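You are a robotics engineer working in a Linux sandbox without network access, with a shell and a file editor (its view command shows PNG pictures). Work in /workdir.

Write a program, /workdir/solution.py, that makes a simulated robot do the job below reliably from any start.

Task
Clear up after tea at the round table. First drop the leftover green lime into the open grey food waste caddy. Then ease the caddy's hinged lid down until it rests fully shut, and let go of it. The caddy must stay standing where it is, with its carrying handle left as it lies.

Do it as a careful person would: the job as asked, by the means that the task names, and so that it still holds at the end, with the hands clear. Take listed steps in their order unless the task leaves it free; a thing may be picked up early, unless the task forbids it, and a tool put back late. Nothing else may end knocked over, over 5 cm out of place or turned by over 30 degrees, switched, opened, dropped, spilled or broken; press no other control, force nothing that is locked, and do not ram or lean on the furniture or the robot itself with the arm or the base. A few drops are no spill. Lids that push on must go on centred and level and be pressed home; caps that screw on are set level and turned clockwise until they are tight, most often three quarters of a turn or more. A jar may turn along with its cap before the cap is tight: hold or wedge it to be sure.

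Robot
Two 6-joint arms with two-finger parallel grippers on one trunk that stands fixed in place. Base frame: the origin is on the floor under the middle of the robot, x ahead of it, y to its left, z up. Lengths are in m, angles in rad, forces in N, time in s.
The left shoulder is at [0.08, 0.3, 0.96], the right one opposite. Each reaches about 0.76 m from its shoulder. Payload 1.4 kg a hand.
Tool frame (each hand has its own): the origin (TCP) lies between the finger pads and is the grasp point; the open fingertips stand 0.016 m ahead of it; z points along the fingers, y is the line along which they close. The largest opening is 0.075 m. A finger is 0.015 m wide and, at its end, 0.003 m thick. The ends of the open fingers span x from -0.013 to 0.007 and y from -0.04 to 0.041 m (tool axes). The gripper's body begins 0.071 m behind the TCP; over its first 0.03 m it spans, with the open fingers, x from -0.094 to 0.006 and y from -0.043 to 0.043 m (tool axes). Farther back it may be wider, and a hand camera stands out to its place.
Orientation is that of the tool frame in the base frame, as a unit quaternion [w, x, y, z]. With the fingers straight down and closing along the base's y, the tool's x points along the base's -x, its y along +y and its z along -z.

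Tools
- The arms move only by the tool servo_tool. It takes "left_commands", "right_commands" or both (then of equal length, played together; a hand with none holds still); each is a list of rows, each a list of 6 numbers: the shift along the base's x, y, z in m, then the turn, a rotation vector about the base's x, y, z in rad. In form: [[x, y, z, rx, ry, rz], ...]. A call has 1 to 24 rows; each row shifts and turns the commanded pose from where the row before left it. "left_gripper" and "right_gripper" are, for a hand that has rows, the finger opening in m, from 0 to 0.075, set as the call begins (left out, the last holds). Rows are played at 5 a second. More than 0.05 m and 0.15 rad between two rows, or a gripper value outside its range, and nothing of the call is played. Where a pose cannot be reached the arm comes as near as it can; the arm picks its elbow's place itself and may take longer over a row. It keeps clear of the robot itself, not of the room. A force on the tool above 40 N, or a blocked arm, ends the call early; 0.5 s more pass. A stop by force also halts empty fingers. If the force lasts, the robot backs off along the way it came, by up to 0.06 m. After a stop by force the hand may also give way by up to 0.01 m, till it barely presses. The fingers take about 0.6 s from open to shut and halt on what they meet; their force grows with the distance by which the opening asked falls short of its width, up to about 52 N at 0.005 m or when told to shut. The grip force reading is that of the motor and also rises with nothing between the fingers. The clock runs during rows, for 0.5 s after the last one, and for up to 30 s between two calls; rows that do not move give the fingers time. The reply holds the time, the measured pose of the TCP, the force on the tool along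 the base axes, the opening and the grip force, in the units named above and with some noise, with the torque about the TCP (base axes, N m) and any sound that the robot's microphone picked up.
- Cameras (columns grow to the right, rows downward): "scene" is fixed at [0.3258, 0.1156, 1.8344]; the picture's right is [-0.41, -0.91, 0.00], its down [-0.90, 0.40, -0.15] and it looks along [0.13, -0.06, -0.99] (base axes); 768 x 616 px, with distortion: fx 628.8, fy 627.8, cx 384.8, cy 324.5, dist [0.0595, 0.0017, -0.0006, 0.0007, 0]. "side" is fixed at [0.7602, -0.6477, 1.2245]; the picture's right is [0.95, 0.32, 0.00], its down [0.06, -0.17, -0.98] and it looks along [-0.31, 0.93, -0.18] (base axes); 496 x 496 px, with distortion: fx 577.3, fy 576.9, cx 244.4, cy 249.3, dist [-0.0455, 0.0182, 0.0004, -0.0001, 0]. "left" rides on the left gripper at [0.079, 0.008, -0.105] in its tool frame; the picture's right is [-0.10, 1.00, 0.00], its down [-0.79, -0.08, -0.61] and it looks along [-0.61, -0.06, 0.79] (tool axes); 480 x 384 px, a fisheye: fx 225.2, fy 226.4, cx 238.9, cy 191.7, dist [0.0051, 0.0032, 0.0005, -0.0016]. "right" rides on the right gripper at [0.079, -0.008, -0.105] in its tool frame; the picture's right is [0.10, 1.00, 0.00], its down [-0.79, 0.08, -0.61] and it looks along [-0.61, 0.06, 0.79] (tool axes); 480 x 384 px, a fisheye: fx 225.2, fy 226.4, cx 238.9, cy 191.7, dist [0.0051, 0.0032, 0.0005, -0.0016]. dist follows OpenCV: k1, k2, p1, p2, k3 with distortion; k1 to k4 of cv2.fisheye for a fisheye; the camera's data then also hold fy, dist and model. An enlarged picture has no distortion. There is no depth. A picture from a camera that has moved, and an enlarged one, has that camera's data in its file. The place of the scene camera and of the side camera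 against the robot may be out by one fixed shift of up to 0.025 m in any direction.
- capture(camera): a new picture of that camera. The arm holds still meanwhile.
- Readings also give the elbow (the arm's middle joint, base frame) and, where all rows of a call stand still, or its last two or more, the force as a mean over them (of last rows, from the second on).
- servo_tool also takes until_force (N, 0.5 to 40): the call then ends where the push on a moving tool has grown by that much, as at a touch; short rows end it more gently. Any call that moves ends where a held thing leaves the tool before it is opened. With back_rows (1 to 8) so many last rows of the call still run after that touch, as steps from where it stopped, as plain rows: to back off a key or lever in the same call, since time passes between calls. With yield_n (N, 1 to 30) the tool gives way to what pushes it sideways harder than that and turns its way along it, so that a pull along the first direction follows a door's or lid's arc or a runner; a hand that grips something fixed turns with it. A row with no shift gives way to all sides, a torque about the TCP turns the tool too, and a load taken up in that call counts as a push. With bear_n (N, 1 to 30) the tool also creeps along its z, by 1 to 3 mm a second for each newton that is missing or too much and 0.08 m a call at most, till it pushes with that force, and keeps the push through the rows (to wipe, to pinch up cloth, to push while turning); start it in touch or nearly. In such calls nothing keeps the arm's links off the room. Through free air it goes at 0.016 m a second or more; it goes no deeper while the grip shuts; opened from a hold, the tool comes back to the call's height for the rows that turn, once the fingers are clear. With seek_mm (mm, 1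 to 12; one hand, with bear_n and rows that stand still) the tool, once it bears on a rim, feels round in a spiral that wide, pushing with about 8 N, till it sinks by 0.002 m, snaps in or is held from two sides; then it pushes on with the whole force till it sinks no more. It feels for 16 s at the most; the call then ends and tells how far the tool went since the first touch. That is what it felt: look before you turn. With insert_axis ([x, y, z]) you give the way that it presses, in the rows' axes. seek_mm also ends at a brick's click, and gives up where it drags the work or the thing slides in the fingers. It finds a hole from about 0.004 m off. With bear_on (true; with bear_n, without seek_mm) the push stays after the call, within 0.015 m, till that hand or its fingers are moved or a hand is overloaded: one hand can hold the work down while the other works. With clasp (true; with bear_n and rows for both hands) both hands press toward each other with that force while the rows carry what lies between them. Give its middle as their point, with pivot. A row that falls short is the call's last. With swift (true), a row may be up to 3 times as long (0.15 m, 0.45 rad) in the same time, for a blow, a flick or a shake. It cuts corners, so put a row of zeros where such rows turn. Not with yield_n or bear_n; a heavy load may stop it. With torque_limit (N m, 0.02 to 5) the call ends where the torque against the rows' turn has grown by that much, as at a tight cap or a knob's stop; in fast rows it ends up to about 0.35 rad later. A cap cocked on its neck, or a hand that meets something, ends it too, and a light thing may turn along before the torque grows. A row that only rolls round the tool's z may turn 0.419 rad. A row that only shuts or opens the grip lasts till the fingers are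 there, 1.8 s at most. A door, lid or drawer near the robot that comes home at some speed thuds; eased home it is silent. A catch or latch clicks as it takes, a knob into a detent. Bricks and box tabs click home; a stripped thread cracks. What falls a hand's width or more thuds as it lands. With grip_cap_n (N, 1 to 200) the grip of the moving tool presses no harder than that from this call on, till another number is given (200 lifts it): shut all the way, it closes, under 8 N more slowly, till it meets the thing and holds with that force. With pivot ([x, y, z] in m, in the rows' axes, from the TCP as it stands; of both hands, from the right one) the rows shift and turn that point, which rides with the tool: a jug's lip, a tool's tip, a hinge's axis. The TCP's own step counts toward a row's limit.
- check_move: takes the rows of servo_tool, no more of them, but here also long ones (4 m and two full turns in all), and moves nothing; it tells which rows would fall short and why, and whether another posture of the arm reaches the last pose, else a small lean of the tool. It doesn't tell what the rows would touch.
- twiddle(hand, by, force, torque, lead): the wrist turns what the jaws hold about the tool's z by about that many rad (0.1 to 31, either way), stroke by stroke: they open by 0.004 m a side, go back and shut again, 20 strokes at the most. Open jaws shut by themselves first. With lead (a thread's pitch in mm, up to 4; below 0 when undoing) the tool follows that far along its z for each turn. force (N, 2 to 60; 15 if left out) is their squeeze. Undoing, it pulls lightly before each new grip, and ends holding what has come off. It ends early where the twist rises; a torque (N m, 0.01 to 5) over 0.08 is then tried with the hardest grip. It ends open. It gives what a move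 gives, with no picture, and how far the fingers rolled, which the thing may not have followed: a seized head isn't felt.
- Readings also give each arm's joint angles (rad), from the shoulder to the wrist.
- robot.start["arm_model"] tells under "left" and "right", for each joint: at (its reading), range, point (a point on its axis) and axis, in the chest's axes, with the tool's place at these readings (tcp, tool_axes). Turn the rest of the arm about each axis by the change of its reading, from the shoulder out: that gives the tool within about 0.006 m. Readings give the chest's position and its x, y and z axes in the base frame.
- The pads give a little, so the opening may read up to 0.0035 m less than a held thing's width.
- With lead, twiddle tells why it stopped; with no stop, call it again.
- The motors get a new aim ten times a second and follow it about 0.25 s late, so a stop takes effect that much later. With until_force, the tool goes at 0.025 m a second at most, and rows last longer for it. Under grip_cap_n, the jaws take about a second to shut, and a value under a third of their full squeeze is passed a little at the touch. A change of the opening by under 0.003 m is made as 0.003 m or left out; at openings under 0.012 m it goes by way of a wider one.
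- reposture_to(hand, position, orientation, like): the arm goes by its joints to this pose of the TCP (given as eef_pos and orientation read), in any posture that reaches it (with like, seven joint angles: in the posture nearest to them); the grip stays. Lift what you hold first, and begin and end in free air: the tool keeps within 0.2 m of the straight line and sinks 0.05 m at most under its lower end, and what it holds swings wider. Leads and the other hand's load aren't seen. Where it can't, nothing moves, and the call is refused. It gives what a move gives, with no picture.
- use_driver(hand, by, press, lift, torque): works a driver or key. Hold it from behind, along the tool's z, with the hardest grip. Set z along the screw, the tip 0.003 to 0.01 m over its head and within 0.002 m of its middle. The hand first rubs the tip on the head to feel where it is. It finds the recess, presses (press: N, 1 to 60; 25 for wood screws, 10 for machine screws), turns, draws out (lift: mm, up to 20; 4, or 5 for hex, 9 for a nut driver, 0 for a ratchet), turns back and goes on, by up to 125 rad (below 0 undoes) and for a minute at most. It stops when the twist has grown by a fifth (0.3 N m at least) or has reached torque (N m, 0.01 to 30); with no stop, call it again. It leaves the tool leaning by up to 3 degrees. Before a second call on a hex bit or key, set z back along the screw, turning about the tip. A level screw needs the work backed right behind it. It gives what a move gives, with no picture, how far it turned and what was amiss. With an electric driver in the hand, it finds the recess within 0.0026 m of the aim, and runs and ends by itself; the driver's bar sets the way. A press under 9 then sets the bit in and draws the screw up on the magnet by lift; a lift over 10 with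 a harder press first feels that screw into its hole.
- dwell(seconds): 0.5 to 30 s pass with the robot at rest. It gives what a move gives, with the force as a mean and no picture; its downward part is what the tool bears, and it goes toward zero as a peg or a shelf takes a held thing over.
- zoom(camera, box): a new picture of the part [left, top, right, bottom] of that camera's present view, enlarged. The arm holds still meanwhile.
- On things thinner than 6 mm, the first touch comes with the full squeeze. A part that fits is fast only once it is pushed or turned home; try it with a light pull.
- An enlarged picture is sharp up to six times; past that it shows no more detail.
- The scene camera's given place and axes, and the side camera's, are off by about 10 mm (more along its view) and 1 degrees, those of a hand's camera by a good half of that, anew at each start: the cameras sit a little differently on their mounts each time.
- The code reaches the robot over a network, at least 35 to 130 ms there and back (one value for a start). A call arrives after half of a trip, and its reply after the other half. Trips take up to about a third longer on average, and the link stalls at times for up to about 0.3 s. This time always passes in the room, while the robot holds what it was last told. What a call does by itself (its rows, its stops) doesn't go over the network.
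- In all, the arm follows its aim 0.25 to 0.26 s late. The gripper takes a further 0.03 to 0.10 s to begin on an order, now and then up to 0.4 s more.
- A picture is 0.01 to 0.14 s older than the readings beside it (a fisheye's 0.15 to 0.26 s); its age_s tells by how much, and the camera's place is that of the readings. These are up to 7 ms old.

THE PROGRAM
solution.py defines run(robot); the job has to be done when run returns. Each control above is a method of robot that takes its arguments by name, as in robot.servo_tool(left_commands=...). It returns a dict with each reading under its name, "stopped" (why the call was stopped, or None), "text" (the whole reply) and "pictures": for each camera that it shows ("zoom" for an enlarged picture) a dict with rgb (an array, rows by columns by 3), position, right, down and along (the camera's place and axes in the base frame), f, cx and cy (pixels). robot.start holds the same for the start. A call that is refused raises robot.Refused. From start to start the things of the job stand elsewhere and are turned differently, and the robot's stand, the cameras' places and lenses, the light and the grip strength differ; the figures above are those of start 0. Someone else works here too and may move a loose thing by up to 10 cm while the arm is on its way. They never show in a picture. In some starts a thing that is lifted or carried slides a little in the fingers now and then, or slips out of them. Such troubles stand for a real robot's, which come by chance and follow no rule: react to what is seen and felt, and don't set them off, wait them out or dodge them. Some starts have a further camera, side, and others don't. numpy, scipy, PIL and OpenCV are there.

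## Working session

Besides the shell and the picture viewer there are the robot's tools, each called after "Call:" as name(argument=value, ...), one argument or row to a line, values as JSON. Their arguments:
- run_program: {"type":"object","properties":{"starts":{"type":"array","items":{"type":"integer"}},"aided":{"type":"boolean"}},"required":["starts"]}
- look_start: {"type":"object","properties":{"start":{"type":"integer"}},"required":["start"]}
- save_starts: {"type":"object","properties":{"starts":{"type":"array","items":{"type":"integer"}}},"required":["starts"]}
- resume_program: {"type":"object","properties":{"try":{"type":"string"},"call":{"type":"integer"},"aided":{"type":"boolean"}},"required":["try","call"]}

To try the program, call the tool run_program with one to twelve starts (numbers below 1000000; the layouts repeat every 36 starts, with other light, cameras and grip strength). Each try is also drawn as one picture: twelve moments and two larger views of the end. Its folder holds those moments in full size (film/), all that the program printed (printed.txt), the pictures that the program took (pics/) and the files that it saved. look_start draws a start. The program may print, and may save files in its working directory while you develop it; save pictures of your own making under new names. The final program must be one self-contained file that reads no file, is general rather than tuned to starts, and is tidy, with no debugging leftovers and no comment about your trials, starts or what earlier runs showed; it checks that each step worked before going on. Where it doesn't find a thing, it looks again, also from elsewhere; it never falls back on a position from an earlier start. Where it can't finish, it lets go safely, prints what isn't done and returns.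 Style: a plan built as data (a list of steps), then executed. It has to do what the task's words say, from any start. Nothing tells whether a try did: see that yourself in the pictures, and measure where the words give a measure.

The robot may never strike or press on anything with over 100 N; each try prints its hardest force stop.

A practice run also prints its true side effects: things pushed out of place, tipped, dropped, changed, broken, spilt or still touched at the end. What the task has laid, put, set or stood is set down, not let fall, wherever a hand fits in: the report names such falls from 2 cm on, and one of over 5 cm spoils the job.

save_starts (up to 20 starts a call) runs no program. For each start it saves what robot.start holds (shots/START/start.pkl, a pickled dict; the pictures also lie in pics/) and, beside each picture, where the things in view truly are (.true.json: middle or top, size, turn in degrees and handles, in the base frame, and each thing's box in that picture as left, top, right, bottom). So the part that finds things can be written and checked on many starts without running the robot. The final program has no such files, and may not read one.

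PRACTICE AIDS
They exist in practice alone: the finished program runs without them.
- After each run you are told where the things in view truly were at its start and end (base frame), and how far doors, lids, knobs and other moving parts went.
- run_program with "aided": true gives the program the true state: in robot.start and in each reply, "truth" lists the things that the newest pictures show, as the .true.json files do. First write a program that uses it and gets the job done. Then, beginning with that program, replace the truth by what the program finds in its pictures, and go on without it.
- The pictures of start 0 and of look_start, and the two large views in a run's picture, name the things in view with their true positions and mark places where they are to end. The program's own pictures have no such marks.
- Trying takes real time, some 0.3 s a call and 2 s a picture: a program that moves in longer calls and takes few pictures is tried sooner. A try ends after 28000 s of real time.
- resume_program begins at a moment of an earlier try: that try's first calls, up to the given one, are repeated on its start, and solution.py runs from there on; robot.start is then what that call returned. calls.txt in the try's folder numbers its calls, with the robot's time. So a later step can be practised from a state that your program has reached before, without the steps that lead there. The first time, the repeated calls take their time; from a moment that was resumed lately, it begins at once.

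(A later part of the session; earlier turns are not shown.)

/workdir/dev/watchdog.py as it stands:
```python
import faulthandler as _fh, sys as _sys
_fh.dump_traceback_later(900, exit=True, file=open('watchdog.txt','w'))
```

```bash
cd /workdir; python dev/summ.py 037 | cut -c1-900; sed -n '/step pick_up_lime/,/step drop_lime/p' runs/037_start253/log.txt | grep -v "err " | cut -c1-175 | head -90
```

```text
start253 | s71 f93 l67 r!57 s71 r45 s71 r!40 s72 r81 s71 l74 s71 l78 s72 l82 s71 l87 s66 s72 s71 f78 r70 s72 f74 r65 s73 r72 s70 f67 r64 s70 f77 r63 s59 f72 r64 s64 r71 s63 | lid 86.2 55.9 26.5 8.9 8.5 3.1 2.6 | Fz 2.5 | <fault slip0.9>; <Could not pick up the lime: the lime is no longer where it was.>; <Could not pick up the lime: things are no longer where they were.>; <Could not pick up the lime: the lime has slipped out.>; 100:drop_ thud; 156:press click
start255 | s75 l69 r66 s75 r67 s75 f85 r67 s75 f78 r59 s79 s75 s75 f69 r61 s75 f77 r61 s74 r58 s78 f80 r71 s66 f72 r58 s73 f76 r70 s77 s83 f73 r89 s80 | lid 86.7 56.7 27.0 10.8 2.5 | Fz 2.7 | <fault moved0.1>; <believed [0.362 0.058 0.747]>; <Could not pick up the lime: things are no longer where they were.>; 68:drop_ thud; 122:press click
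start256 | s72 l80 r73 s72 r60 s75 r62 s79 s78 s73 s78 s73 s77 | lid | Fz 0 | <fault slip1.3>; 35:drop_ thud, thud; 36:drop_ thud, thud; <Could not drop the lime into the caddy: the lime has slipped out.>; <Could not find the lime and the cups: the lime is not in sight.>; <Could not find the lime and the cups: the lime is not in sight.>; <Could not find the lime and the cups: the lime is not in sight.>; <Could not find the lime and the cups: the lime is not in sight.>; <Could not find the lime and the cups: the lime is not in sight.>; <Could not find the lime and the cups: the lime is not in sight.>; <Not done: find the lime and the cups; bring the lime within reach; >
start258 | s77 f77 l70 r64 s78 f84 l56 s77 f75 l52 s76 s77 s77 f93 l58 s79 f96 l58 s80 f73 l59 s84 f87 l55 s72 f65 l66 s69 f74 l65 s80 s85 r85 s78 | lid 85.3 56.1 23.8 9.3 3.2 2.5 | Fz 2.8 | <fault slip1.6>; 35:drop_ thud; <Could not drop the lime into the caddy: the lime has slipped out.>; 96:press click
start261 | s71 l57 r59 s70 r61 s72 l58 s74 l57 s72 s74 s74 f83 l84 s75 f81 l87 s76 f80 l90 s73 f85 l53 s63 f79 l68 s59 f75 l60 s61 s77 l80 s59 | lid 85.4 55.8 25.8 10.1 3.3 2.6 | Fz 2.9 | <fault moved0.06>; <believed [0.411 0.114 0.748]>; <Could not pick up the lime: things are no longer where they were.>; 54:drop_ caddy moved 2,0; 54:drop_ thud; 112:press click
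start262 | s76 l!51 r66 s76 f90 l73 s75 f74 l79 s76 s75 s75 f93 l63 s75 f88 l73 s76 l74 s73 f71 l55 s65 f74 l42 s74 f67 l54 s78 s85 r75 s83 | lid 86.1 55.5 24.1 8.1 2.6 | Fz 2.2 | <fault lid20>; 39:drop_ thud; <Could not ease the lid down: injected.>; 94:press click
start281 | s70 f72 l67 r64 s70 r!00 s71 r!00 s71 s73 s73 f85 l74 s78 f86 l65 s78 f75 l58 s80 f80 l64 s77 s72 s73 f90 l70 s75 f89 l64 s77 f80 l57 s80 f84 l57 s67 f79 l66 s64 f85 l63 s63 s67 r88 s65 | lid 86.2 55.3 108.0 87.5 55.7 26.8 10.0 3.4 2.6 | Fz 2.7 | <fault lid65>; 37:drop_ thud; <Could not ease the lid down: injected.>; 125:press click
start284 | s71 f86 l75 r!00 s72 l83 s72 l81 s68 s69 s70 s71 s70 s69 | lid | Fz 0 | <fault never>; <Could not drop the lime into the caddy: the caddy is no longer wher>; <Could not drop the lime into the caddy: the caddy is no longer wher>; <Could not drop the lime into the caddy: the caddy is no longer wher>; <Could not drop the lime into the caddy: the caddy is no longer wher>; <Could not drop the lime into the caddy: the caddy is no longer wher>; <Could not drop the lime into the caddy: the caddy is no longer wher>; <Not done: drop the lime into the caddy; see that the lime is in the>
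start285 | s69 l67 r67 s69 r62 s72 r66 s70 s69 s70 f74 l57 s69 f72 l55 s69 f78 l82 s65 l68 s64 f78 l60 s70 s71 s70 f79 l63 s70 f72 l65 s70 f76 l74 s62 l72 s67 f78 l68 s70 f78 l74 s63 s63 r91 s61 | lid 84.3 54.1 25.6 66.5 108.0 84.8 53.9 26.0 9.9 3.2 2.6 | Fz 3.2 | <fault lid35>; 37:drop_ thud; <Could not ease the lid down: injected.>; 127:press click
## step pick_up_lime
   plan left 0.82 [ 2.816 -0.024 -0.044 -0.002]
   plan right 0.84 [ 2.616 -0.109 -0.187 -0.001]
19 t28.8 rows23 d[ 69. 382. -74.] r [0.427 0.032 0.819] op 0.075 Fz 2.3 lid 108.0 [0.565, -0.146, 0.819] [0.472, 0.072, 0.744]   
21 t30.0 right r [0.427 0.031 0.819] op 0.075 Fz 2.2 lid 108.0 [0.565, -0.146, 0.819] [0.472, 0.072, 0.744]   
23 t31.1 scene r [0.427 0.031 0.819] op 0.075 Fz 1.9 lid 108.0 [0.565, -0.146, 0.819] [0.472, 0.072, 0.744]   
   lime scene False [0.455 0.071 0.746] [(0.009, 0.43), (0.007, 0.41)]
   fit right caddy False match 0.45 n 34 lid 108.4 tcp in caddy [-105. -190.   95.] shift [  3.5 -13.6  -8.1] sd [12.2 12.6 10.9]
   fit right caddy False match 0.44 n 34 lid 108.4 tcp in caddy [-105. -190.   95.] shift [  3.1 -11.1  -7.5] sd [15.4 16.6 16.2]
   fit right caddy True match 0.45 n 34 lid 108.4 tcp in caddy [-101. -203.   86.] shift [  3.5 -13.6  -8.1] sd [5.5 4.7 5.6]
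   lime right True [0.454 0.054 0.746] [(0.094, 0.72), (0.035, 0.66), (0.046, 0.42), (0.029, 0.7)]
25 t34.6 scene r [0.426 0.031 0.819] op 0.075 Fz 2.3 lid 108.0 [0.565, -0.146, 0.819] [0.472, 0.072, 0.744]   
   fit scene caddy True match 0.71 n 282 lid 108.5 
26 t38.2 rows7 d[ 31.   6. -26.] r [0.454 0.032 0.789] op 0.075 Fz 2.9 lid 108.0 [0.565, -0.146, 0.819] [0.472, 0.072, 0.744]   
28 t39.3 right r [0.455 0.032 0.789] op 0.075 Fz 1.1 lid 108.0 [0.565, -0.146, 0.819] [0.472, 0.072, 0.744]   
30 t40.4 scene r [0.455 0.032 0.789] op 0.075 Fz 1.5 lid 108.0 [0.565, -0.146, 0.819] [0.472, 0.072, 0.744]   
   lime scene False [0.454 0.054 0.746] [(0.007, 0.47)]
   fit right caddy False match 0.40 n 28 lid 108.5 tcp in caddy [-115. -180.   58.] shift [0.  0.7 0.4] sd [5.7 5.2 5.9]
   fit right caddy False match 0.44 n 29 lid 108.5 tcp in caddy [-115. -180.   58.] shift [ 1.2  2.8 -0.4] sd [11.4 12.3 13.5]
   fit right caddy False match 0.40 n 28 lid 108.5 tcp in caddy [-115. -180.   58.] shift [0.  0.7 0.4] sd [5.7 5.2 5.9]
   lime right False [0.454 0.054 0.746] [(0.107, 0.69), (0.035, 0.67), (0.03, 0.66), (0.104, 0.57)]
## Could not pick up the lime: the lime is no longer where it was.
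31 t44.9 rows7 d[-19. -25.  47.] r [0.437 0.012 0.829] op 0.075 Fz -0.7 lid 108.0 [0.565, -0.146, 0.819] [0.472, 0.072, 0.744]   
## step survey_table
33 t46.0 scene r [0.437 0.012 0.829] op 0.075 Fz -0.4 lid 108.0 [0.565, -0.146, 0.819] [0.472, 0.072, 0.744]   
   fit scene caddy True match 0.72 n 274 lid 108.5 
35 t48.6 scene r [0.436 0.011 0.829] op 0.075 Fz -0.7 lid 108.0 [0.565, -0.146, 0.819] [0.472, 0.072, 0.744]   
37 t49.8 scene r [0.436 0.011 0.829] op 0.075 Fz -0.6 lid 108.0 [0.565, -0.146, 0.819] [0.472, 0.072, 0.744]   
   lime scene False [0.454 0.054 0.746] []
   plan left 0.48 [ 2.316 -0.295 -1.918  0.025 -0.05   0.324]
   plan right 0.91 [ 2.877  0.163 -1.92   0.037 -0.024  0.363]
38 t54.0 rows14 d[  72. -132.  145.] r [ 0.508 -0.121  0.981] op 0.075 Fz 0.1 lid 108.0 [0.565, -0.146, 0.819] [0.472, 0.072, 0.744]   
40 t55.0 right r [ 0.508 -0.121  0.981] op 0.075 Fz 0.2 lid 108.0 [0.565, -0.146, 0.819] [0.472, 0.072, 0.744]   
   lime right True [0.459 0.047 0.746] [(0.052, 0.9), (0.027, 0.74), (0.021, 0.57), (0.036, 0.38)]
## step draw_lime_near
## step pick_up_lime
   plan left 0.79 [ 2.663 -0.064 -0.127 -0.002]
   plan right 0.88 [ 2.842  0.013 -0.08  -0.003]
41 t61.0 rows14 d[ -62.  144. -152.] r [0.447 0.024 0.833] op 0.075 Fz 2.5 lid 108.0 [0.565, -0.146, 0.819] [0.472, 0.072, 0.744]   
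43 t62.0 right r [0.447 0.024 0.833] op 0.075 Fz 2.0 lid 108.0 [0.565, -0.146, 0.819] [0.472, 0.072, 0.744]   
45 t63.2 scene r [0.447 0.024 0.833] op 0.075 Fz 1.6 lid 108.0 [0.565, -0.146, 0.819] [0.472, 0.072, 0.744]   
   lime scene False [0.459 0.047 0.746] []
   fit right caddy False match 0.53 n 76 lid 108.5 tcp in caddy [-105. -183.  106.] shift [ 3.2 -5.6  4. ] sd [7.6 6.6 7.4]
   fit right caddy True match 0.81 n 81 lid 108.5 tcp in caddy [-106. -183.  113.] shift [-1.2 -0.2  6.7] sd [3.7 2.1 1.6]
   lime right True [0.471 0.076 0.746] [(0.093, 0.77), (0.091, 0.7), (0.037, 0.71), (0.033, 0.64)]
## Could not pick up the lime: things are no longer where they were.
46 t66.8 rows7 d[-10. -11.  59.] r [0.434 0.012 0.877] op 0.075 Fz -1.3 lid 108.0 [0.565, -0.146, 0.819] [0.472, 0.072, 0.744]   
## step survey_table
48 t67.9 scene r [0.434 0.012 0.877] op 0.075 Fz -1.2 lid 108.0 [0.565, -0.146, 0.819] [0.472, 0.072, 0.744]   
   fit scene caddy True match 0.71 n 262 lid 108.5 
50 t70.6 scene r [0.434 0.012 0.877] op 0.075 Fz -0.9 lid 108.0 [0.565, -0.146, 0.819] [0.472, 0.072, 0.744]   
52 t71.9 scene r [0.435 0.012 0.877] op 0.075 Fz -1.6 lid 108.0 [0.565, -0.146, 0.819] [0.472, 0.072, 0.744]   
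   lime scene False [0.471 0.076 0.746] []
   plan left 0.45 [ 2.294 -0.299 -1.92   0.027 -0.045  0.321]
   plan right 0.95 [ 2.905  0.176 -1.913  0.026 -0.028  0.367]
53 t76.2 rows15 d[  74. -119.  101.] r [ 0.509 -0.105  0.979] op 0.075 Fz -1.6 lid 108.0 [0.565, -0.146, 0.819] [0.472, 0.072, 0.744]   
55 t77.2 right r [ 0.509 -0.105  0.979] op 0.075 Fz 0.2 lid 108.0 [0.565, -0.146, 0.819] [0.472, 0.072, 0.744]   
   lime right True [0.472 0.071 0.746] [(0.053, 0.89), (0.028, 0.76), (0.05, 0.46), (0.086, 0.36)]
## step draw_lime_near
## step pick_up_lime
   plan left 0.83 [ 2.774 -0.01  -0.035 -0.001]
   plan right 0.89 [ 2.73  -0.102 -0.231 -0.002]
56 t84.7 rows21 d[-154. -244. -100.] r [ 0.357 -0.352  0.883] op 0.075 Fz -0.9 lid 108.0 [0.565, -0.146, 0.819] [0.472, 0.072, 0.744]   
57 t87.4 rows11 d[  93. -272.  -58.] l [0.451 0.081 0.831] op 0.075 Fz 1.1 lid 108.0 [0.565, -0.146, 0.819] [0.472, 0.072, 0.744]   
59 t88.5 left l [0.451 0.081 0.831] op 0.075 Fz 1.2 lid 108.0 [0.565, -0.146, 0.819] [0.472, 0.072, 0.744]   
61 t89.6 scene l [0.451 0.081 0.831] op 0.075 Fz 1.5 lid 108.0 [0.565, -0.146, 0.819] [0.472, 0.072, 0.744]   
   lime scene False [0.472 0.071 0.746] [(0.017, 0.42), (0.015, 0.38), (0.013, 0.36), (0.011, 0.44)]
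   fit left caddy True match 0.74 n 75 lid 108.5 tcp in caddy [-157. -208.   99.] shift [ 0.5 -2.2 -2.3] sd [2.2 2.2 2.4]
   lime left True [0.458 0.07  0.746] [(0.122, 0.9), (0.047, 0.5), (0.026, 0.48), (0.118, 0.88)]
63 t91.7 scene l [0.451 0.081 0.831] op 0.075 Fz 0.9 lid 108.0 [0.565, -0.146, 0.819] [0.472, 0.072, 0.744]   
   fit scene caddy True match 0.71 n 282 lid 108.5 
64 t94.9 rows6 d[  2.  -9. -40.] l [0.454 0.072 0.791] op 0.075 Fz 1.1 lid 108.0 [0.565, -0.146, 0.819] [0.472, 0.072, 0.744]   
66 t95.9 left l [0.454 0.072 0.791] op 0.075 Fz 1.3 lid 108.0 [0.565, -0.146, 0.819] [0.472, 0.072, 0.744]   
68 t97.1 scene l [0.454 0.072 0.791] op 0.075 Fz 1.4 lid 108.0 [0.565, -0.146, 0.819] [0.472, 0.072, 0.744]   
   lime scene False [0.458 0.07  0.746] [(0.018, 0.41), (0.017, 0.37), (0.015, 0.37)]
   fit left caddy True match 0.78 n 60 lid 108.5 tcp in caddy [-150. -202.   59.] shift [ 0.2 -0.2 -0.2] sd [2.2 2.1 2.3]
   lime left True [0.455 0.07  0.746] [(0.143, 0.87), (0.047, 0.49), (0.139, 0.83), (0.025, 0.45)]
69 t100.2 rows8 d[  9.  -7. -37.] l [0.464 0.064 0.754] op 0.075 Fz 1.5 lid 108.0 [0.565, -0.146, 0.819] [0.472, 0.072, 0.744]   
70 t103.8 rows7 d[0. 0. 0.] l [0.466 0.064 0.754] op 0.0477 Fz 2.2 lid 108.0 [0.565, -0.146, 0.819] [0.472, 0.071, 0.744]   
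71 t105.4 rows5 d[-30.  16.  75.] l [0.436 0.08  0.82 ] op 0.0475 Fz -3.1 lid 108.0 [0.565, -0.146, 0.819] [0.442, 0.088, 0.809]   
72 t106.6 rows2 d[0. 0. 0.] l [0.436 0.08  0.821] op 0.0578 Fz -1.2 lid 108.0 [0.565, -0.146, 0.819] [0.449, 0.084, 0.744]   
73 t110.3 rows3 d[0. 0. 0.] l [0.434 0.08  0.821] op 0.0 Fz -0.9 lid 108.0 [0.565, -0.146, 0.819] [0.45, 0.083, 0.744]   
74 t111.3 rows2 d[-3.  2.  8.] l [0.433 0.08  0.83 ] op 0.0 Fz -0.7 lid 108.0 [0.565, -0.146, 0.819] [0.45, 0.083, 0.744]   
## Could not pick up the lime: the lime has slipped out.
## step survey_table
76 t112.4 scene l [0.433 0.08  0.83 ] op 0.0 Fz -0.7 lid 108.0 [0.565, -0.146, 0.819] [0.45, 0.083, 0.744]   
   fit scene caddy True match 0.72 n 283 lid 108.5 
78 t114.9 scene l [0.433 0.08  0.83 ] op 0.0 Fz -0.9 lid 108.0 [0.565, -0.146, 0.819] [0.45, 0.083, 0.744]   
80 t116.1 scene l [0.433 0.08  0.83 ] op 0.0 Fz -0.3 lid 108.0 [0.565, -0.146, 0.819] [0.45, 0.083, 0.744]   
   lime scene True [0.436 0.083 0.746] [(0.021, 0.8), (0.02, 0.78), (0.02, 0.75), (0.008, 0.44)]
```

```bash
cd /workdir; grep -n -B14 -A10 "slipped" runs/037_start256/log.txt | cut -c1-200
```

```text
44-30 t35.8 scene r [ 0.37  -0.018  0.791] op 0.0749 Fz 0.9 lid 108.0 [0.566, -0.054, 0.819] [0.371, -0.02, 0.744]   
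45-   lime scene False [ 0.371 -0.015  0.747] [(0.023, 0.4), (0.01, 0.38), (0.008, 0.4), (0.021, 0.39)]
46-   fit right caddy True match 0.62 n 40 lid 108.4 tcp in caddy [  73. -178.   63.] shift [0.1 1.2 0.4] sd [1.8 1.8 2.1]
47-   lime right True [ 0.37  -0.016  0.747] [(0.14, 0.88), (0.136, 0.89), (0.13, 0.86), (0.112, 0.65)]
48-31 t39.0 rows8 d[ -2.   4. -41.] r [ 0.369 -0.014  0.752] op 0.0749 Fz 1.6 lid 108.0 [0.566, -0.054, 0.819] [0.371, -0.02, 0.744]   
49-      err [-0.2  1.3  0.9] [ 0.1 -0.2  0.  -0.1 -0.2 -0. ]
50-32 t42.6 rows7 d[0. 0. 0.] r [ 0.367 -0.015  0.749] op 0.0479 Fz 2.8 lid 108.0 [0.566, -0.054, 0.819] [0.372, -0.02, 0.744]   
51-33 t44.6 rows7 d[ 6. -3. 97.] r [ 0.368 -0.021  0.833] op 0.0479 Fz -2.7 lid 108.0 [0.566, -0.054, 0.819] [0.37, -0.024, 0.827]   
52-      err [ 0.5 -1.4 -0.9] [-0.2  0.1 -0.   0.1  0.   0. ]
53-## step drop_lime
54-34 t46.9 rows5 d[36. 40. 88.] r [0.405 0.019 0.919] op 0.0479 Fz -2.5 lid 108.0 [0.566, -0.054, 0.819] [0.41, 0.018, 0.912]   
55-35 t48.1 rows2 d[0. 0. 0.] r [0.405 0.019 0.919] op 0.0578 Fz -1.6 lid 108.0 [0.566, -0.054, 0.819] [0.202, 0.469, 0.482] thud, thud  
56-36 t51.9 rows3 d[0. 0. 0.] r [0.407 0.021 0.926] op 0.0 Fz 0.2 lid 108.0 [0.566, -0.054, 0.819] [-0.171, 1.36, 0.021] thud, thud  
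57-37 t55.1 rows13 d[155. -65. -10.] r [ 0.558 -0.042  0.924] op 0.0 Fz -0.7 lid 108.0 [0.566, -0.054, 0.819] [-0.17, 1.359, 0.02]   
58:## Could not drop the lime into the caddy: the lime has slipped out.
59-## step survey_table
60-39 t56.2 scene r [ 0.558 -0.042  0.924] op 0.0 Fz -0.6 lid 108.0 [0.566, -0.054, 0.819] [-0.17, 1.359, 0.02]   
61-   fit scene caddy True match 0.79 n 186 lid 108.5 
62-41 t58.9 scene r [ 0.558 -0.042  0.924] op 0.0 Fz -0.1 lid 108.0 [0.566, -0.054, 0.819] [-0.17, 1.359, 0.02]   
63-43 t60.2 scene r [ 0.558 -0.042  0.924] op 0.0 Fz -0.3 lid 108.0 [0.566, -0.054, 0.819] [-0.17, 1.359, 0.02]   
64-   lime scene False [ 0.37  -0.016  0.747] [(0.022, 0.4), (0.021, 0.37), (0.019, 0.39)]
65-   plan left 0.75 [ 2.584  0.008  1.92  -0.036 -0.048  0.338]
66-   plan right 0.91 [ 2.747  0.202 -1.92   0.04  -0.049  0.391]
67-44 t65.7 rows23 d[-74.  42.  84.] r [ 0.491 -0.001  0.998] op 0.0 Fz 0.4 lid 108.0 [0.566, -0.054, 0.819] [-0.17, 1.359, 0.02]   
68-      err [ 1.  -0.1 -2.9] [-0.1 -0.4  1.5 -1.4  0.1 -0.1]
```

```bash
cd /workdir && cat dev/build.sh && ls src dev runs | tail -80 && wc -l src/*
```

```text
#!/bin/bash
cd /workdir
if [ "$1" = final ]; then cat src/[0-9]*.py > solution.py; else cat dev/watchdog.py src/[0-9]*.py dev/debug.py $1 > solution.py; fi
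python -c "import ast;ast.parse(open('solution.py').read())"
028_start98
029_start109
029_start12
029_start17
029_start37
029_start53
029_start60
029_start67
029_start84
030_start1009
030_start1020
030_start1025
031_start2
032_start109
032_start12
032_start17
032_start37
032_start61
032_start67
032_start70
032_start94
033_start125
033_start17
033_start3
033_start61
033_start67
033_start89
034_start1080
034_start1081
034_start1082
034_start1083
034_start1084
034_start1085
034_start1086
034_start1087
034_start1088
034_start1089
034_start1090
034_start1091
035_start1092
035_start1093
035_start1094
035_start1095
035_start1096
035_start1097
035_start1098
035_start1099
035_start1100
035_start1101
035_start1102
035_start1103
036_start1104
036_start1105
036_start1106
036_start1107
036_start1108
036_start1109
036_start1110
036_start1111
036_start1112
036_start1113
036_start1114
036_start1115
037_start253
037_start255
037_start256
037_start258
037_start261
037_start262
037_start281
037_start284
037_start285

src:
10_head.py
20_arm.py
30_vision.py
40_plan.py
50_job.py
60_steps.py
  108 src/10_head.py
   86 src/20_arm.py
  553 src/30_vision.py
  270 src/40_plan.py
  188 src/50_job.py
  280 src/60_steps.py
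 1485 total
```

```bash
cd /workdir && cat src/10_head.py src/20_arm.py
```

```text
"""Drop the lime into the food waste caddy, ease its lid down and press it shut.

One estimate holds the caddy's pose together with the errors of the cameras and of the arms'
joint readings. Each picture refines it by matching the known outlines of the caddy and of the
fingers. Moves are planned on a model of the arms that is kept clear of the things on the table.
"""
import copy

import cv2
import numpy as np
from scipy.ndimage import binary_fill_holes
from scipy.spatial.distance import cdist
from scipy.spatial.transform import Rotation

UP = np.array([0.0, 0.0, 1.0])
DEG = np.pi / 180
HANDS = {"left": 1.0, "right": -1.0}

# The things of the job. The caddy's frame: origin on the table under its middle, y to the hinge.
TABLE_Z, WORK_MIDDLE, WORK_RADIUS = 0.725, np.array([0.55, 0.0]), 0.45
LIME_RADIUS, LIME_Z = 0.024, 0.022
CUP_RADIUS, CUP_HEIGHT = 0.041, 0.059
RIM_HALF, RIM_CORNER, RIM_Z, RIM_WIDTH, RIM_DEPTH = np.array([0.108, 0.095]), 0.04, 0.188, 0.0084, 0.009
WALL_TOP, WALL_FOOT = 0.0062, 0.021
LID_THICK, LID_OPEN, LID_ON_CATCH = 0.0125, 108 * DEG, 2.5 * DEG
HINGE = np.array([0.0, 0.095, 0.189])
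HANDLE_HALF, HANDLE_BACK, HANDLE_Z, HANDLE_RADIUS = 0.113, 0.126, 0.156, 0.008


class Failed(Exception):
    """A step could not be done."""


# ---------------------------------------------------------------- geometry

def unit(v):
    return v / np.maximum(np.linalg.norm(v, axis=-1, keepdims=True), 1e-12)


def turn(vector):
    return Rotation.from_rotvec(vector).as_matrix()


def turn_between(start, end):
    return Rotation.from_matrix(end @ np.swapaxes(start, -1, -2)).as_rotvec()


def about(axis, angle):
    """Rotations about axis 0, 1 or 2, for any array of angles."""
    angle = np.asarray(angle, float)
    i, j = (axis + 1) % 3, (axis + 2) % 3
    matrix = np.zeros(angle.shape + (3, 3))
    matrix[..., axis, axis] = 1.0
    matrix[..., i, i] = matrix[..., j, j] = np.cos(angle)
    matrix[..., j, i] = np.sin(angle)
    matrix[..., i, j] = -np.sin(angle)
    return matrix


def rim_ring(inset, z):
    """Points round the caddy's rounded rectangle, set in from the rim's outer edge."""
    points = []
    for quarter, signs in enumerate([(1, 1), (-1, 1), (-1, -1), (1, -1)]):
        angles = (quarter + np.linspace(0, 1, 6)) * np.pi / 2
        points.append((RIM_HALF - RIM_CORNER) * signs
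                      + (RIM_CORNER - inset) * np.column_stack([np.cos(angles), np.sin(angles)]))
    ring = np.vstack(points)
    return np.column_stack([ring, np.full(len(ring), z)])


def swing(points, angle):
    """Points of the shut lid, in the caddy's frame, with the lid opened by the angle."""
    y, z = points[..., 1] - HINGE[1], points[..., 2] - HINGE[2]
    cos, sin = np.cos(angle), np.sin(angle)
    return np.stack(np.broadcast_arrays(points[..., 0], HINGE[1] + cos * y + sin * z, HINGE[2] + cos * z - sin * y), -1)


def beyond_rim(points):
    """Horizontal distance outside the rim's outer edge, in the caddy's frame."""
    d = np.abs(points[..., :2]) - (RIM_HALF - RIM_CORNER)
    return np.linalg.norm(np.maximum(d, 0), axis=-1) + np.minimum(d.max(-1), 0) - RIM_CORNER


def slab_distance(sideways, z, low, high):
    upright = np.maximum(low - z, z - high)
    return (np.hypot(np.maximum(sideways, 0), np.maximum(upright, 0))
            + np.minimum(np.maximum(sideways, upright), 0))


def body_distance(points, hollow=False):
    sideways, z = beyond_rim(points), points[..., 2]
    wall, rim = sideways + np.interp(z, [0, RIM_Z], [WALL_FOOT, WALL_TOP]), sideways
    if hollow:
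        wall, rim = np.maximum(wall, WALL_TOP - RIM_WIDTH - wall), np.maximum(rim, -RIM_WIDTH - rim)
    return np.minimum(slab_distance(wall, z, 0, RIM_Z), slab_distance(rim, z, RIM_Z - RIM_DEPTH, RIM_Z))


def handle_distance(points):
    x, y = np.abs(points[..., 0]) - HANDLE_HALF, points[..., 1] - HANDLE_BACK
    leg = np.hypot(x, np.maximum(np.maximum(y, -HANDLE_BACK - y), 0))
    return np.hypot(np.minimum(leg, np.hypot(y, np.maximum(x, 0))), points[..., 2] - HANDLE_Z) - HANDLE_RADIUS


def lid_distance(points, angle):
    shut = swing(points, -angle)
    return slab_distance(beyond_rim(shut), shut[..., 2], HINGE[2], HINGE[2] + LID_THICK)


# ---------------------------------------------------------------- the arms

UPPER_ARM, FOREARM, FOREARM_BEND = 0.264, 0.2522, 0.2402
WRIST_LENGTH, HAND_LENGTH, TCP_OFFSET = 0.074, 0.1666, 0.044
JOINT_LOW = np.array([-1.4, -1.536, 0.035, -1.536, -1.536, -2.059])
JOINT_HIGH = np.array([1.4, 2.059, 3.054, 1.536, 1.536, 2.059])
EASY_LOW, EASY_HIGH = JOINT_LOW + [0.2, 0.2, 0.7, 0.2, 0.2, 0.2], JOINT_HIGH - 0.2
PLATE_FRONT, PLATE_TOP = 0.175, 0.865
FULLY_OPEN = 0.075
FINGERTIP, CAMERA = np.array([0.0, 0.0, 0.013]), np.array([0.079, 0.0, -0.105])
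STIFFNESS = np.array([80.0, 80.0, 80.0, 10.0, 10.0, 10.0])
FRICTION = np.array([0.16, 0.6, 0.42, 0.4, 0.33, 0.3]) * DEG
LEVER = np.array([0.6, 0.6, 0.45, 0.3, 0.22, 0.12])

# Balls [x, y, z, radius] in the tool's frame; a finger's y counts from its inner face.
FINGER_BALLS = np.array(
    [[x, radius, z, radius] for z, radius, xs in [
        (0.013, 0.002, (0.004, -0.003)), (0.003, 0.0026, (0.004, -0.010)),
        (-0.008, 0.0035, (0.003, -0.008, -0.019)), (-0.020, 0.0055, (0.002, -0.014, -0.029)),
        (-0.034, 0.0085, (-0.001, -0.020, -0.038)), (-0.054, 0.012, (-0.005, -0.027, -0.05, -0.07))] for x in xs])
HAND_BALLS = np.array(
    [[x, y, -0.078, 0.016] for x in (-0.008, -0.032, -0.056, -0.080) for y in (-0.03, 0.0, 0.03)]
    + [[-0.044, 0.0, z, 0.034] for z in (-0.105, -0.135, -0.165)]
    + [[-0.082, 0.0, -0.102, 0.02], [0.015, 0.0, -0.107, 0.008], [0.045, 0.0, -0.107, 0.008],
       [0.084, 0.0, -0.112, 0.021]])
FINGERS = 2 * len(FINGER_BALLS)


def shoulder_axis(hand):
    return np.array([0.06, 0.3 * HANDS[hand], 0.96])


def read_joints(reply, hand):
    """The six joint angles, with the same signs for both arms."""
    a, side = reply[hand + "_joint angles"], HANDS[hand]
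    return np.array([-side * a[0], a[1], a[3], a[4], -side * (a[5] - np.pi / 2), -side * a[6]])


def chain(hand, q):
    """Shoulder, elbow, wrist and knuckle, and the axes of the wrist and of the tool."""
    yawed = about(2, q[..., 0])
    shoulder = shoulder_axis(hand) + 0.02 * yawed[..., 0]
    elbow = shoulder + UPPER_ARM * (yawed @ about(1, q[..., 1]))[..., 2]
    wrist = elbow + FOREARM * (yawed @ about(1, q[..., 1] + q[..., 2] - FOREARM_BEND))[..., 2]
    pitched = yawed @ about(1, q[..., 1:4].sum(-1))
    knuckle = wrist + WRIST_LENGTH * pitched[..., 2]
    return shoulder, elbow, wrist, knuckle, pitched, pitched @ about(0, q[..., 4]) @ about(2, q[..., 5])


def forward(hand, q):
    """The tool's place and axes at these joint angles."""
    _, _, _, knuckle, _, axes = chain(hand, q)
    return knuckle + HAND_LENGTH * axes[..., 2] + TCP_OFFSET * axes[..., 0], axes


def inverse(hand, place, axes):
    """Joint angles for tool poses, and the room left to the joints' ends and to full stretch."""
    knuckle = place - HAND_LENGTH * axes[..., 2] - TCP_OFFSET * axes[..., 0] - shoulder_axis(hand)
    yaw = np.arctan2(knuckle[..., 1], knuckle[..., 0])
    local = about(2, -yaw) @ axes
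    pitch = (np.arctan2(local[..., 0, 2], local[..., 2, 2]) + np.pi / 2) % (2 * np.pi) - np.pi / 2
    out = np.hypot(knuckle[..., 0], knuckle[..., 1]) - 0.02 - WRIST_LENGTH * np.sin(pitch)
    high = knuckle[..., 2] - WRIST_LENGTH * np.cos(pitch)
    span = np.hypot(out, high)
    bend = np.arccos(np.clip((span ** 2 - UPPER_ARM ** 2 - FOREARM ** 2) / (2 * UPPER_ARM * FOREARM), -1, 1))
    lift = np.arctan2(out, high) - np.arctan2(FOREARM * np.sin(bend), UPPER_ARM + FOREARM * np.cos(bend))
    q = np.stack([yaw, lift, bend + FOREARM_BEND, pitch - lift - bend - FOREARM_BEND,
                  -np.arcsin(np.clip(local[..., 1, 2], -1, 1)),
                  np.arctan2(local[..., 1, 0], local[..., 1, 1])], -1)
    room = np.minimum(q - JOINT_LOW, JOINT_HIGH - q).min(-1)
    return q, np.minimum(room, 10 * (UPPER_ARM + FOREARM - span))


def arm_balls(hand, q, opening, load=False):
    """Centres and radii of balls that stand for the arm; the two fingers come first."""
    shoulder, elbow, wrist, knuckle, pitched, axes = chain(hand, q)
    finger = FINGER_BALLS + [0, opening / 2, 0, 0]
    tool = np.vstack([finger, finger * [1, -1, 1, 1], HAND_BALLS] + [[0, 0, 0, 1.2 * LIME_RADIUS]] * load)
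    centres = knuckle[..., None, :] + (tool[:, :3] + [TCP_OFFSET, 0, HAND_LENGTH]) @ np.swapaxes(axes, -1, -2)
    links = [knuckle - 0.055 * pitched[..., 0], wrist, (wrist + knuckle) / 2 - 0.03 * pitched[..., 0]]
    links += [wrist + t * (elbow - wrist) for t in (0.2, 0.4, 0.6, 0.8, 1.0)]
    links += [elbow + t * (shoulder - elbow) for t in (0.25, 0.5, 0.75)]
    return (np.concatenate([centres, np.stack(links, -2)], -2),
            np.concatenate([tool[:, 3], np.full(len(links), 0.047)]))
```

```bash
cd /workdir && sed -n 1,290p src/30_vision.py
```

```text
# ---------------------------------------------------------------- seeing

# The estimate's vector: the caddy's x, y and turn, the table's height, the lid's angle, the lime's
# middle, each camera's shift and tilt on its mount, and each arm's true minus read joint angles.
CADDY, TABLE, LID, LIME = np.arange(3), 3, 4, np.arange(5, 8)
MOUNT = {name: 8 + 6 * i + np.arange(6) for i, name in enumerate(["scene", *HANDS])}
SLACK = {hand: 26 + 6 * i + np.arange(6) for i, hand in enumerate(HANDS)}
SIZE = 38
GOOD_MATCH = 0.55

# The caddy's body and lid as [inset, height] profiles swept round the rim.
BODY_PROFILE = [(WALL_FOOT + 0.004, 0.0), (WALL_FOOT, 0.004), (WALL_TOP, RIM_Z - RIM_DEPTH),
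                (0.0, RIM_Z - RIM_DEPTH), (0.0, RIM_Z - 0.002), (0.002, RIM_Z),
                (RIM_WIDTH, RIM_Z), (RIM_WIDTH + 0.004, RIM_Z - 0.04)]
LID_PROFILE = [(0.004, HINGE[2]), (0.0, HINGE[2] + 0.003), (0.0005, HINGE[2] + 0.008),
               (0.005, HINGE[2] + LID_THICK)]
# A finger's cross-sections in the tool's frame: z, the two x, and the two y counted from its pad.
FINGER_PROFILE = np.array([
    [-0.064, -0.0915, 0.007, 0.005, 0.0242], [-0.0533, -0.0914, 0.007, 0.0043, 0.0242],
    [-0.0482, -0.071, 0.007, 0.0039, 0.0225], [-0.0368, -0.051, 0.007, 0.0029, 0.0178],
    [-0.0134, -0.0292, 0.007, 0.0012, 0.0078], [0.0006, -0.017, 0.007, 0.0004, 0.0051],
    [0.0146, -0.004, 0.007, 0.0002, 0.0028]])
FINGER_RINGS = FINGER_PROFILE[:, [[2, 4, 0], [1, 4, 0], [1, 3, 0], [2, 3, 0]]]
# The boxes, as two corners in the tool's frame, of the gripper's body and of its motor.
HAND_BOXES = np.array([[[-0.094, -0.045, -0.1], [0.006, 0.045, -0.064]], [[-0.07, -0.028, -0.19], [-0.02, 0.028, -0.1]]])


def spread(start, end, spacing):
    count = max(1, int(round(np.linalg.norm(end - start) / spacing)))
    return start + (np.arange(count)[:, None] + 0.5) / count * (end - start)


class Shell:
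    """Points on the edges of a stack of rings, each with the normals of the faces that meet there."""

    def __init__(self, rings, spacing, crease=None):
        onward = np.roll(rings, -1, 1)
        faces = unit(np.cross(onward[:-1] - rings[:-1], rings[1:] - rings[:-1]))
        below = np.concatenate([np.broadcast_to(-UP, faces[:1].shape), faces])
        above = np.concatenate([faces, np.broadcast_to(UP, faces[:1].shape)])
        last = len(rings) - (crease is not None)
        edges = [(rings[k, j], onward[k, j], below[k, j], above[k, j], k == crease)
                 for k in range(last) for j in range(rings.shape[1])]
        edges += [(rings[k, j], rings[k + 1, j], faces[k, j - 1], faces[k, j], False)
                  for k in range(last - 1) for j in range(rings.shape[1])
                  if np.linalg.norm(rings[k, j] - rings[k + 1, j]) > spacing * 2 / 3]
        rows = [np.concatenate([point, unit(end - start), one, other, [sharp]])
                for start, end, one, other, sharp in edges for point in spread(start, end, spacing)]
        self.points, self.along, self.one, self.other, sharp = np.split(np.array(rows), [3, 6, 9, 12], 1)
        self.sharp = sharp[:, 0] > 0

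    def outline(self, eye):
        sight = eye - self.points
        one, other = (sight * self.one).sum(1) > 0, (sight * self.other).sum(1) > 0
        shown = (one != other) | (self.sharp & one)
        return self.points[shown], self.along[shown]


BODY_SHELL = Shell(np.array([rim_ring(*level) for level in BODY_PROFILE]), 0.009, crease=6)
LID_SHELL = Shell(np.array([rim_ring(*level) for level in LID_PROFILE]), 0.009)
FINGER_SHELL = Shell(FINGER_RINGS, 0.003)


def to_world(x, points):
    return points @ about(2, x[2]).T + [x[0], x[1], x[TABLE]]


def to_caddy(x, points):
    return (points - [x[0], x[1], x[TABLE]]) @ about(2, x[2])


def caddy_shift(x, y):
    """How far apart two estimates have the caddy's rim."""
    return np.linalg.norm(to_world(x, rim_ring(0, 0)) - to_world(y, rim_ring(0, 0)), axis=1).max()


class View:
    """One picture, with the readings that belong to it."""

    def __init__(self, name, reply, mount=None):
        self.name, self.lens, self.mount = name, reply["pictures"][name], mount
        self.axes = lens_axes(self.lens)
        self.joints = {hand: read_joints(reply, hand) for hand in HANDS}
        self.opening = {hand: reply[hand + "_opening"] for hand in HANDS}
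        self.rgb = cv2.GaussianBlur(np.asarray(self.lens["rgb"], np.float32), (0, 0), 0.8)
        grey = self.rgb.mean(2)
        level = cv2.GaussianBlur(grey, (0, 0), 2.5) + 20
        red, green, blue = np.moveaxis(self.rgb / (grey[..., None] + 15), 2, 0)
        slopes = np.array([[cv2.Sobel(layer, cv2.CV_32F, dx, 1 - dx, scale=0.125) * gain
                            for layer, gain in [(grey, 1 / level), (red - green, 1.0), (green - blue, 0.5)]]
                           for dx in (1, 0)])
        self.tensor = np.dstack([(slopes[i] * slopes[j]).sum(0) for i, j in [(0, 0), (0, 1), (1, 1)]])
        self.edge_maps = {}

    def pose(self, x):
        """The camera's place and axes (right, down, along) under the estimate x."""
        error = x[MOUNT[self.name]]
        if self.name not in HANDS:
            return self.lens["position"] + self.axes @ error[:3], self.axes @ turn(error[3:])
        place, axes = self.tool(x, self.name)
        return place + axes @ (self.mount[0] + error[:3]), axes @ self.mount[1] @ turn(error[3:])

    def bulge(self, radius):
        """How much the lens stretches a picture radius (an angle, for a fisheye)."""
        k = np.asarray(self.lens.get("dist", np.zeros(5)))
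        k = k if self.lens.get("model") == "fisheye" else k[[0, 1, 4]]
        return 1 + sum(c * radius ** (2 * i + 2) for i, c in enumerate(k))

    def project(self, x, points):
        eye, axes = self.pose(x)
        seen = (points - eye) @ axes
        off_axis = np.maximum(np.linalg.norm(seen[..., :2], axis=-1), 1e-9)
        angle = np.arctan2(off_axis, seen[..., 2])
        radius = np.minimum(angle, 1.6) if self.lens.get("model") == "fisheye" else np.tan(np.minimum(angle, 1.0))
        flat = seen[..., :2] * (radius * self.bulge(radius) / off_axis)[..., None]
        return flat * [self.lens["f"], self.lens.get("fy", self.lens["f"])] + self.middle()

    def rays(self, x, pixels):
        flat = (pixels - self.middle()) / [self.lens["f"], self.lens.get("fy", self.lens["f"])]
        radius = bent = np.linalg.norm(flat, axis=-1, keepdims=True)
        for _ in range(4):
            radius = bent / self.bulge(radius)
        angle = radius if self.lens.get("model") == "fisheye" else np.arctan(radius)
        return np.concatenate([unit(flat) * np.sin(angle), np.cos(angle)], -1) @ self.pose(x)[1].T

    def middle(self):
        return np.array([self.lens["cx"], self.lens["cy"]])

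    def contains(self, pixels):
        height, width = self.rgb.shape[:2]
        inside = ((pixels > 3) & (pixels < [width - 4, height - 4])).all(-1)
        if self.lens.get("model") == "fisheye":
            inside &= np.linalg.norm(pixels - self.middle(), axis=-1) < width / 2 - 10
        return inside

    def tool(self, x, hand):
        return forward(hand, self.joints[hand] + x[SLACK[hand]])

    def behind_robot(self, x, points, fingers_of=None):
        """Which points the arms hide, leaving out the fingers of one hand."""
        eye, hidden = self.pose(x)[0], np.zeros(len(points), bool)
        for hand in HANDS:
            if hand == self.name:
                place, axes = self.tool(x, hand)
                mask = np.zeros(self.rgb.shape[:2], np.uint8)
                for part in hand_parts(self.opening[hand]):
                    cv2.fillConvexPoly(mask, cv2.convexHull(np.int32(self.project(x, place + part @ axes.T))), 1)
                hidden |= self.sample(cv2.dilate(mask, np.ones((9, 9))), self.project(x, points)[None])[0] > 0
            else:
                balls = arm_balls(hand, self.joints[hand] + x[SLACK[hand]], self.opening[hand])
                centres, radii = [part[FINGERS * (hand == fingers_of):] for part in balls]
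                sight = unit(points - eye)
                depth = np.clip(sight @ (centres - eye).T, 0, np.linalg.norm(points - eye, axis=1)[:, None])
                hidden |= (np.linalg.norm(eye + depth[..., None] * sight[:, None] - centres, axis=2) < radii + 0.008).any(1)
        return hidden

    def sample(self, image, pixels):
        pixels = pixels.astype(np.float32)
        return cv2.remap(image, pixels[..., 0], pixels[..., 1], cv2.INTER_LINEAR)

    def edge_map(self, blur):
        """Edge strength from 0 to 1 for each of eight directions across the edge."""
        if blur not in self.edge_maps:
            angles = np.arange(8) * np.pi / 8
            maps = edge_strength(self.tensor[None], np.column_stack([np.cos(angles), np.sin(angles)])[:, None, None])
            self.edge_maps[blur] = np.array([cv2.GaussianBlur(np.float32(m / (m + 0.04)), (0, 0), blur) for m in maps])
        return self.edge_maps[blur]


def hand_parts(opening):
    """Points that span the parts of a hand that its own camera sees: two fingers, body and motor."""
    finger = FINGER_RINGS.reshape(-1, 3) + [0, opening / 2, 0]
    boxes = [np.stack(np.meshgrid(*np.linspace(*box, 3).T), -1).reshape(-1, 3) for box in HAND_BOXES]
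    return [finger, finger * [1, -1, 1], *boxes]


def inside_hand(points, opening):
    """Which points, in the tool's frame, lie inside a finger or the gripper's body."""
    x, y, z = points[..., 0], np.abs(points[..., 1]) - opening / 2, points[..., 2]
    x_low, x_high, y_low, y_high = [np.interp(z, FINGER_PROFILE[:, 0], side, 0, 0) for side in FINGER_PROFILE.T[1:]]
    in_finger = np.min([x - x_low, x_high - x, y - y_low, y_high - y], 0) > 0.0005
    return in_finger | ((points > HAND_BOXES[0, 0]) & (points < HAND_BOXES[0, 1])).all(-1)


def sight_lines(points, eye, step):
    """For each point, places on the way from it to the eye."""
    return points[:, None] + unit(eye - points)[:, None] * np.arange(1, 44)[:, None] * step


def lens_axes(lens):
    return Rotation.from_matrix(np.column_stack([lens["right"], lens["down"], lens["along"]])).as_matrix()


def edge_strength(tensor, normals):
    """How much more the picture changes across an edge with these normals than along it."""
    nx, ny = normals[..., 0], normals[..., 1]
    across = tensor[..., 0] * nx * nx + 2 * tensor[..., 1] * nx * ny + tensor[..., 2] * ny * ny
    lengthways = tensor[..., 0] + tensor[..., 2] - across
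    return np.maximum(np.sqrt(np.abs(across)) - np.sqrt(np.abs(lengthways)), 0)


def caddy_outline(view, x):
    """The caddy's edges in view: a function from an estimate to their points, and their directions."""
    eye = to_caddy(x, view.pose(x)[0])
    body, body_along = BODY_SHELL.outline(eye)
    lid, lid_along = LID_SHELL.outline(swing(eye, -x[LID]))
    points = np.vstack([body, swing(lid, x[LID])])
    along = np.vstack([body_along, lid_along @ about(0, x[LID])])
    on_lid = np.arange(len(points)) >= len(body)
    sight = sight_lines(points, eye, 0.0065)
    shown = ((body_distance(sight).min(1) > -0.002) & ((lid_distance(sight, x[LID]).min(1) > 0) | on_lid)
             & ~view.behind_robot(x, to_world(x, points)) & view.contains(view.project(x, to_world(x, points))))
    body, lid = body[shown[~on_lid]], lid[shown[on_lid]]
    return (lambda y: to_world(y, np.vstack([body, swing(lid, y[LID])]))), along[shown] @ about(2, x[2]).T


class FingerOutline:
    """As caddy_outline, for the fingers of one hand."""

    def __init__(self, hand):
        self.hand = hand

    def __call__(self, view, x):
        (place, axes), opening = view.tool(x, self.hand), view.opening[self.hand]
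        eye, shift, edges = (view.pose(x)[0] - place) @ axes, np.array([0, opening / 2, 0]), []
        for mirror in ([1, 1, 1], [1, -1, 1]):
            points, along = FINGER_SHELL.outline(eye * mirror - shift)
            edges.append([(points + shift) * mirror, along * mirror])
        points, along = np.concatenate(edges, 1)
        world = place + points @ axes.T
        end_on = np.abs((unit(eye - points) * along).sum(1)) > 0.9
        shown = (~inside_hand(sight_lines(points, eye, 0.004), opening).any(1) & ~end_on
                 & (points[:, 2] > FINGER_PROFILE[1, 0]) & view.contains(view.project(x, world)))
        if view.name != self.hand:
            sight = to_caddy(x, sight_lines(world, view.pose(x)[0], 0.0065))
            shown &= ((np.minimum(body_distance(sight, hollow=True), lid_distance(sight, x[LID])).min(1) > 0)
                      & ~view.behind_robot(x, world, fingers_of=self.hand))

        def placed(y):
            tool_place, tool_axes = view.tool(y, self.hand)
            return tool_place + points[shown] @ tool_axes.T
        return placed, along[shown] @ axes.T


def free_for(view, outline):
    """The parts of the estimate on which an outline's place in a picture depends."""
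    if outline is caddy_outline:
        return np.concatenate([CADDY, [TABLE, LID], MOUNT[view.name], SLACK.get(view.name, CADDY[:0])])
    return MOUNT[view.name] if view.name == outline.hand else np.append(MOUNT[view.name], SLACK[outline.hand])


def linearise(view, x, outline, free):
    """An outline's pixels, its normals, and how the pixels move with the free parts of the estimate."""
    placed, along = outline(view, x)
    pixels = view.project(x, placed(x))
    normals = unit(view.project(x, placed(x) + 1e-4 * along) - pixels)[:, ::-1] * [1, -1]
    nudged = x + 1e-5 * np.eye(SIZE)[free]
    slopes = np.stack([view.project(y, placed(y)) - pixels for y in nudged], -1) / 1e-5
    return pixels, normals, slopes


def nearest_edges(view, pixels, normals, reach):
    """The offset along each normal to the likeliest edge within reach, and its weight."""
    steps = np.arange(-reach - 1, reach + 1.01, 0.5)
    line = pixels[:, None] + normals[:, None] * steps[:, None]
    strength = edge_strength(view.sample(view.tensor, line), normals[:, None])
    before, here, after = strength[:, :-2], strength[:, 1:-1], strength[:, 2:]
    appeal = ((here >= before) & (here > after)) * here / (here + 0.03) * np.exp(-(steps[1:-1] / reach) ** 2)
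    best = np.arange(len(pixels)), appeal.argmax(1)
    bend = np.minimum(before[best] - 2 * here[best] + after[best], -1e-9)
    offsets = steps[1:-1][best[1]] + np.clip(0.25 * (before[best] - after[best]) / bend, -0.5, 0.5)
    return offsets, (appeal[best] > 0) * here[best] ** 2 / (here[best] ** 2 + 0.025 ** 2)


def snap(view, start, prior, stiffness, outline, free, reaches):
    """Pull an outline onto the picture's edges: the estimate, what the edges tell, and the match."""
    x, told, match = start.copy(), 0 * stiffness, 0.0
    for reach in reaches:
        if len(outline(view, x)[1]) < 25:
            return x, 0 * stiffness, 0.0
        pixels, normals, slopes = linearise(view, x, outline, free)
        offsets, weights = nearest_edges(view, pixels, normals, reach)
        rows, step = np.einsum("ni,nik->nk", normals, slopes), np.zeros(len(free))
        for _ in range(4):
            misses = offsets - rows @ step
            trust = weights / (1 + (misses / (0.4 * reach)) ** 2) ** 2 / 2.0 ** 2
            told = rows.T @ (rows * trust[:, None])
            step = np.linalg.solve(told + stiffness, rows.T @ (trust * offsets) + stiffness @ (prior - x)[free])
        x[free] += step
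        match = np.mean(weights * np.exp(-0.5 * misses ** 2))
```

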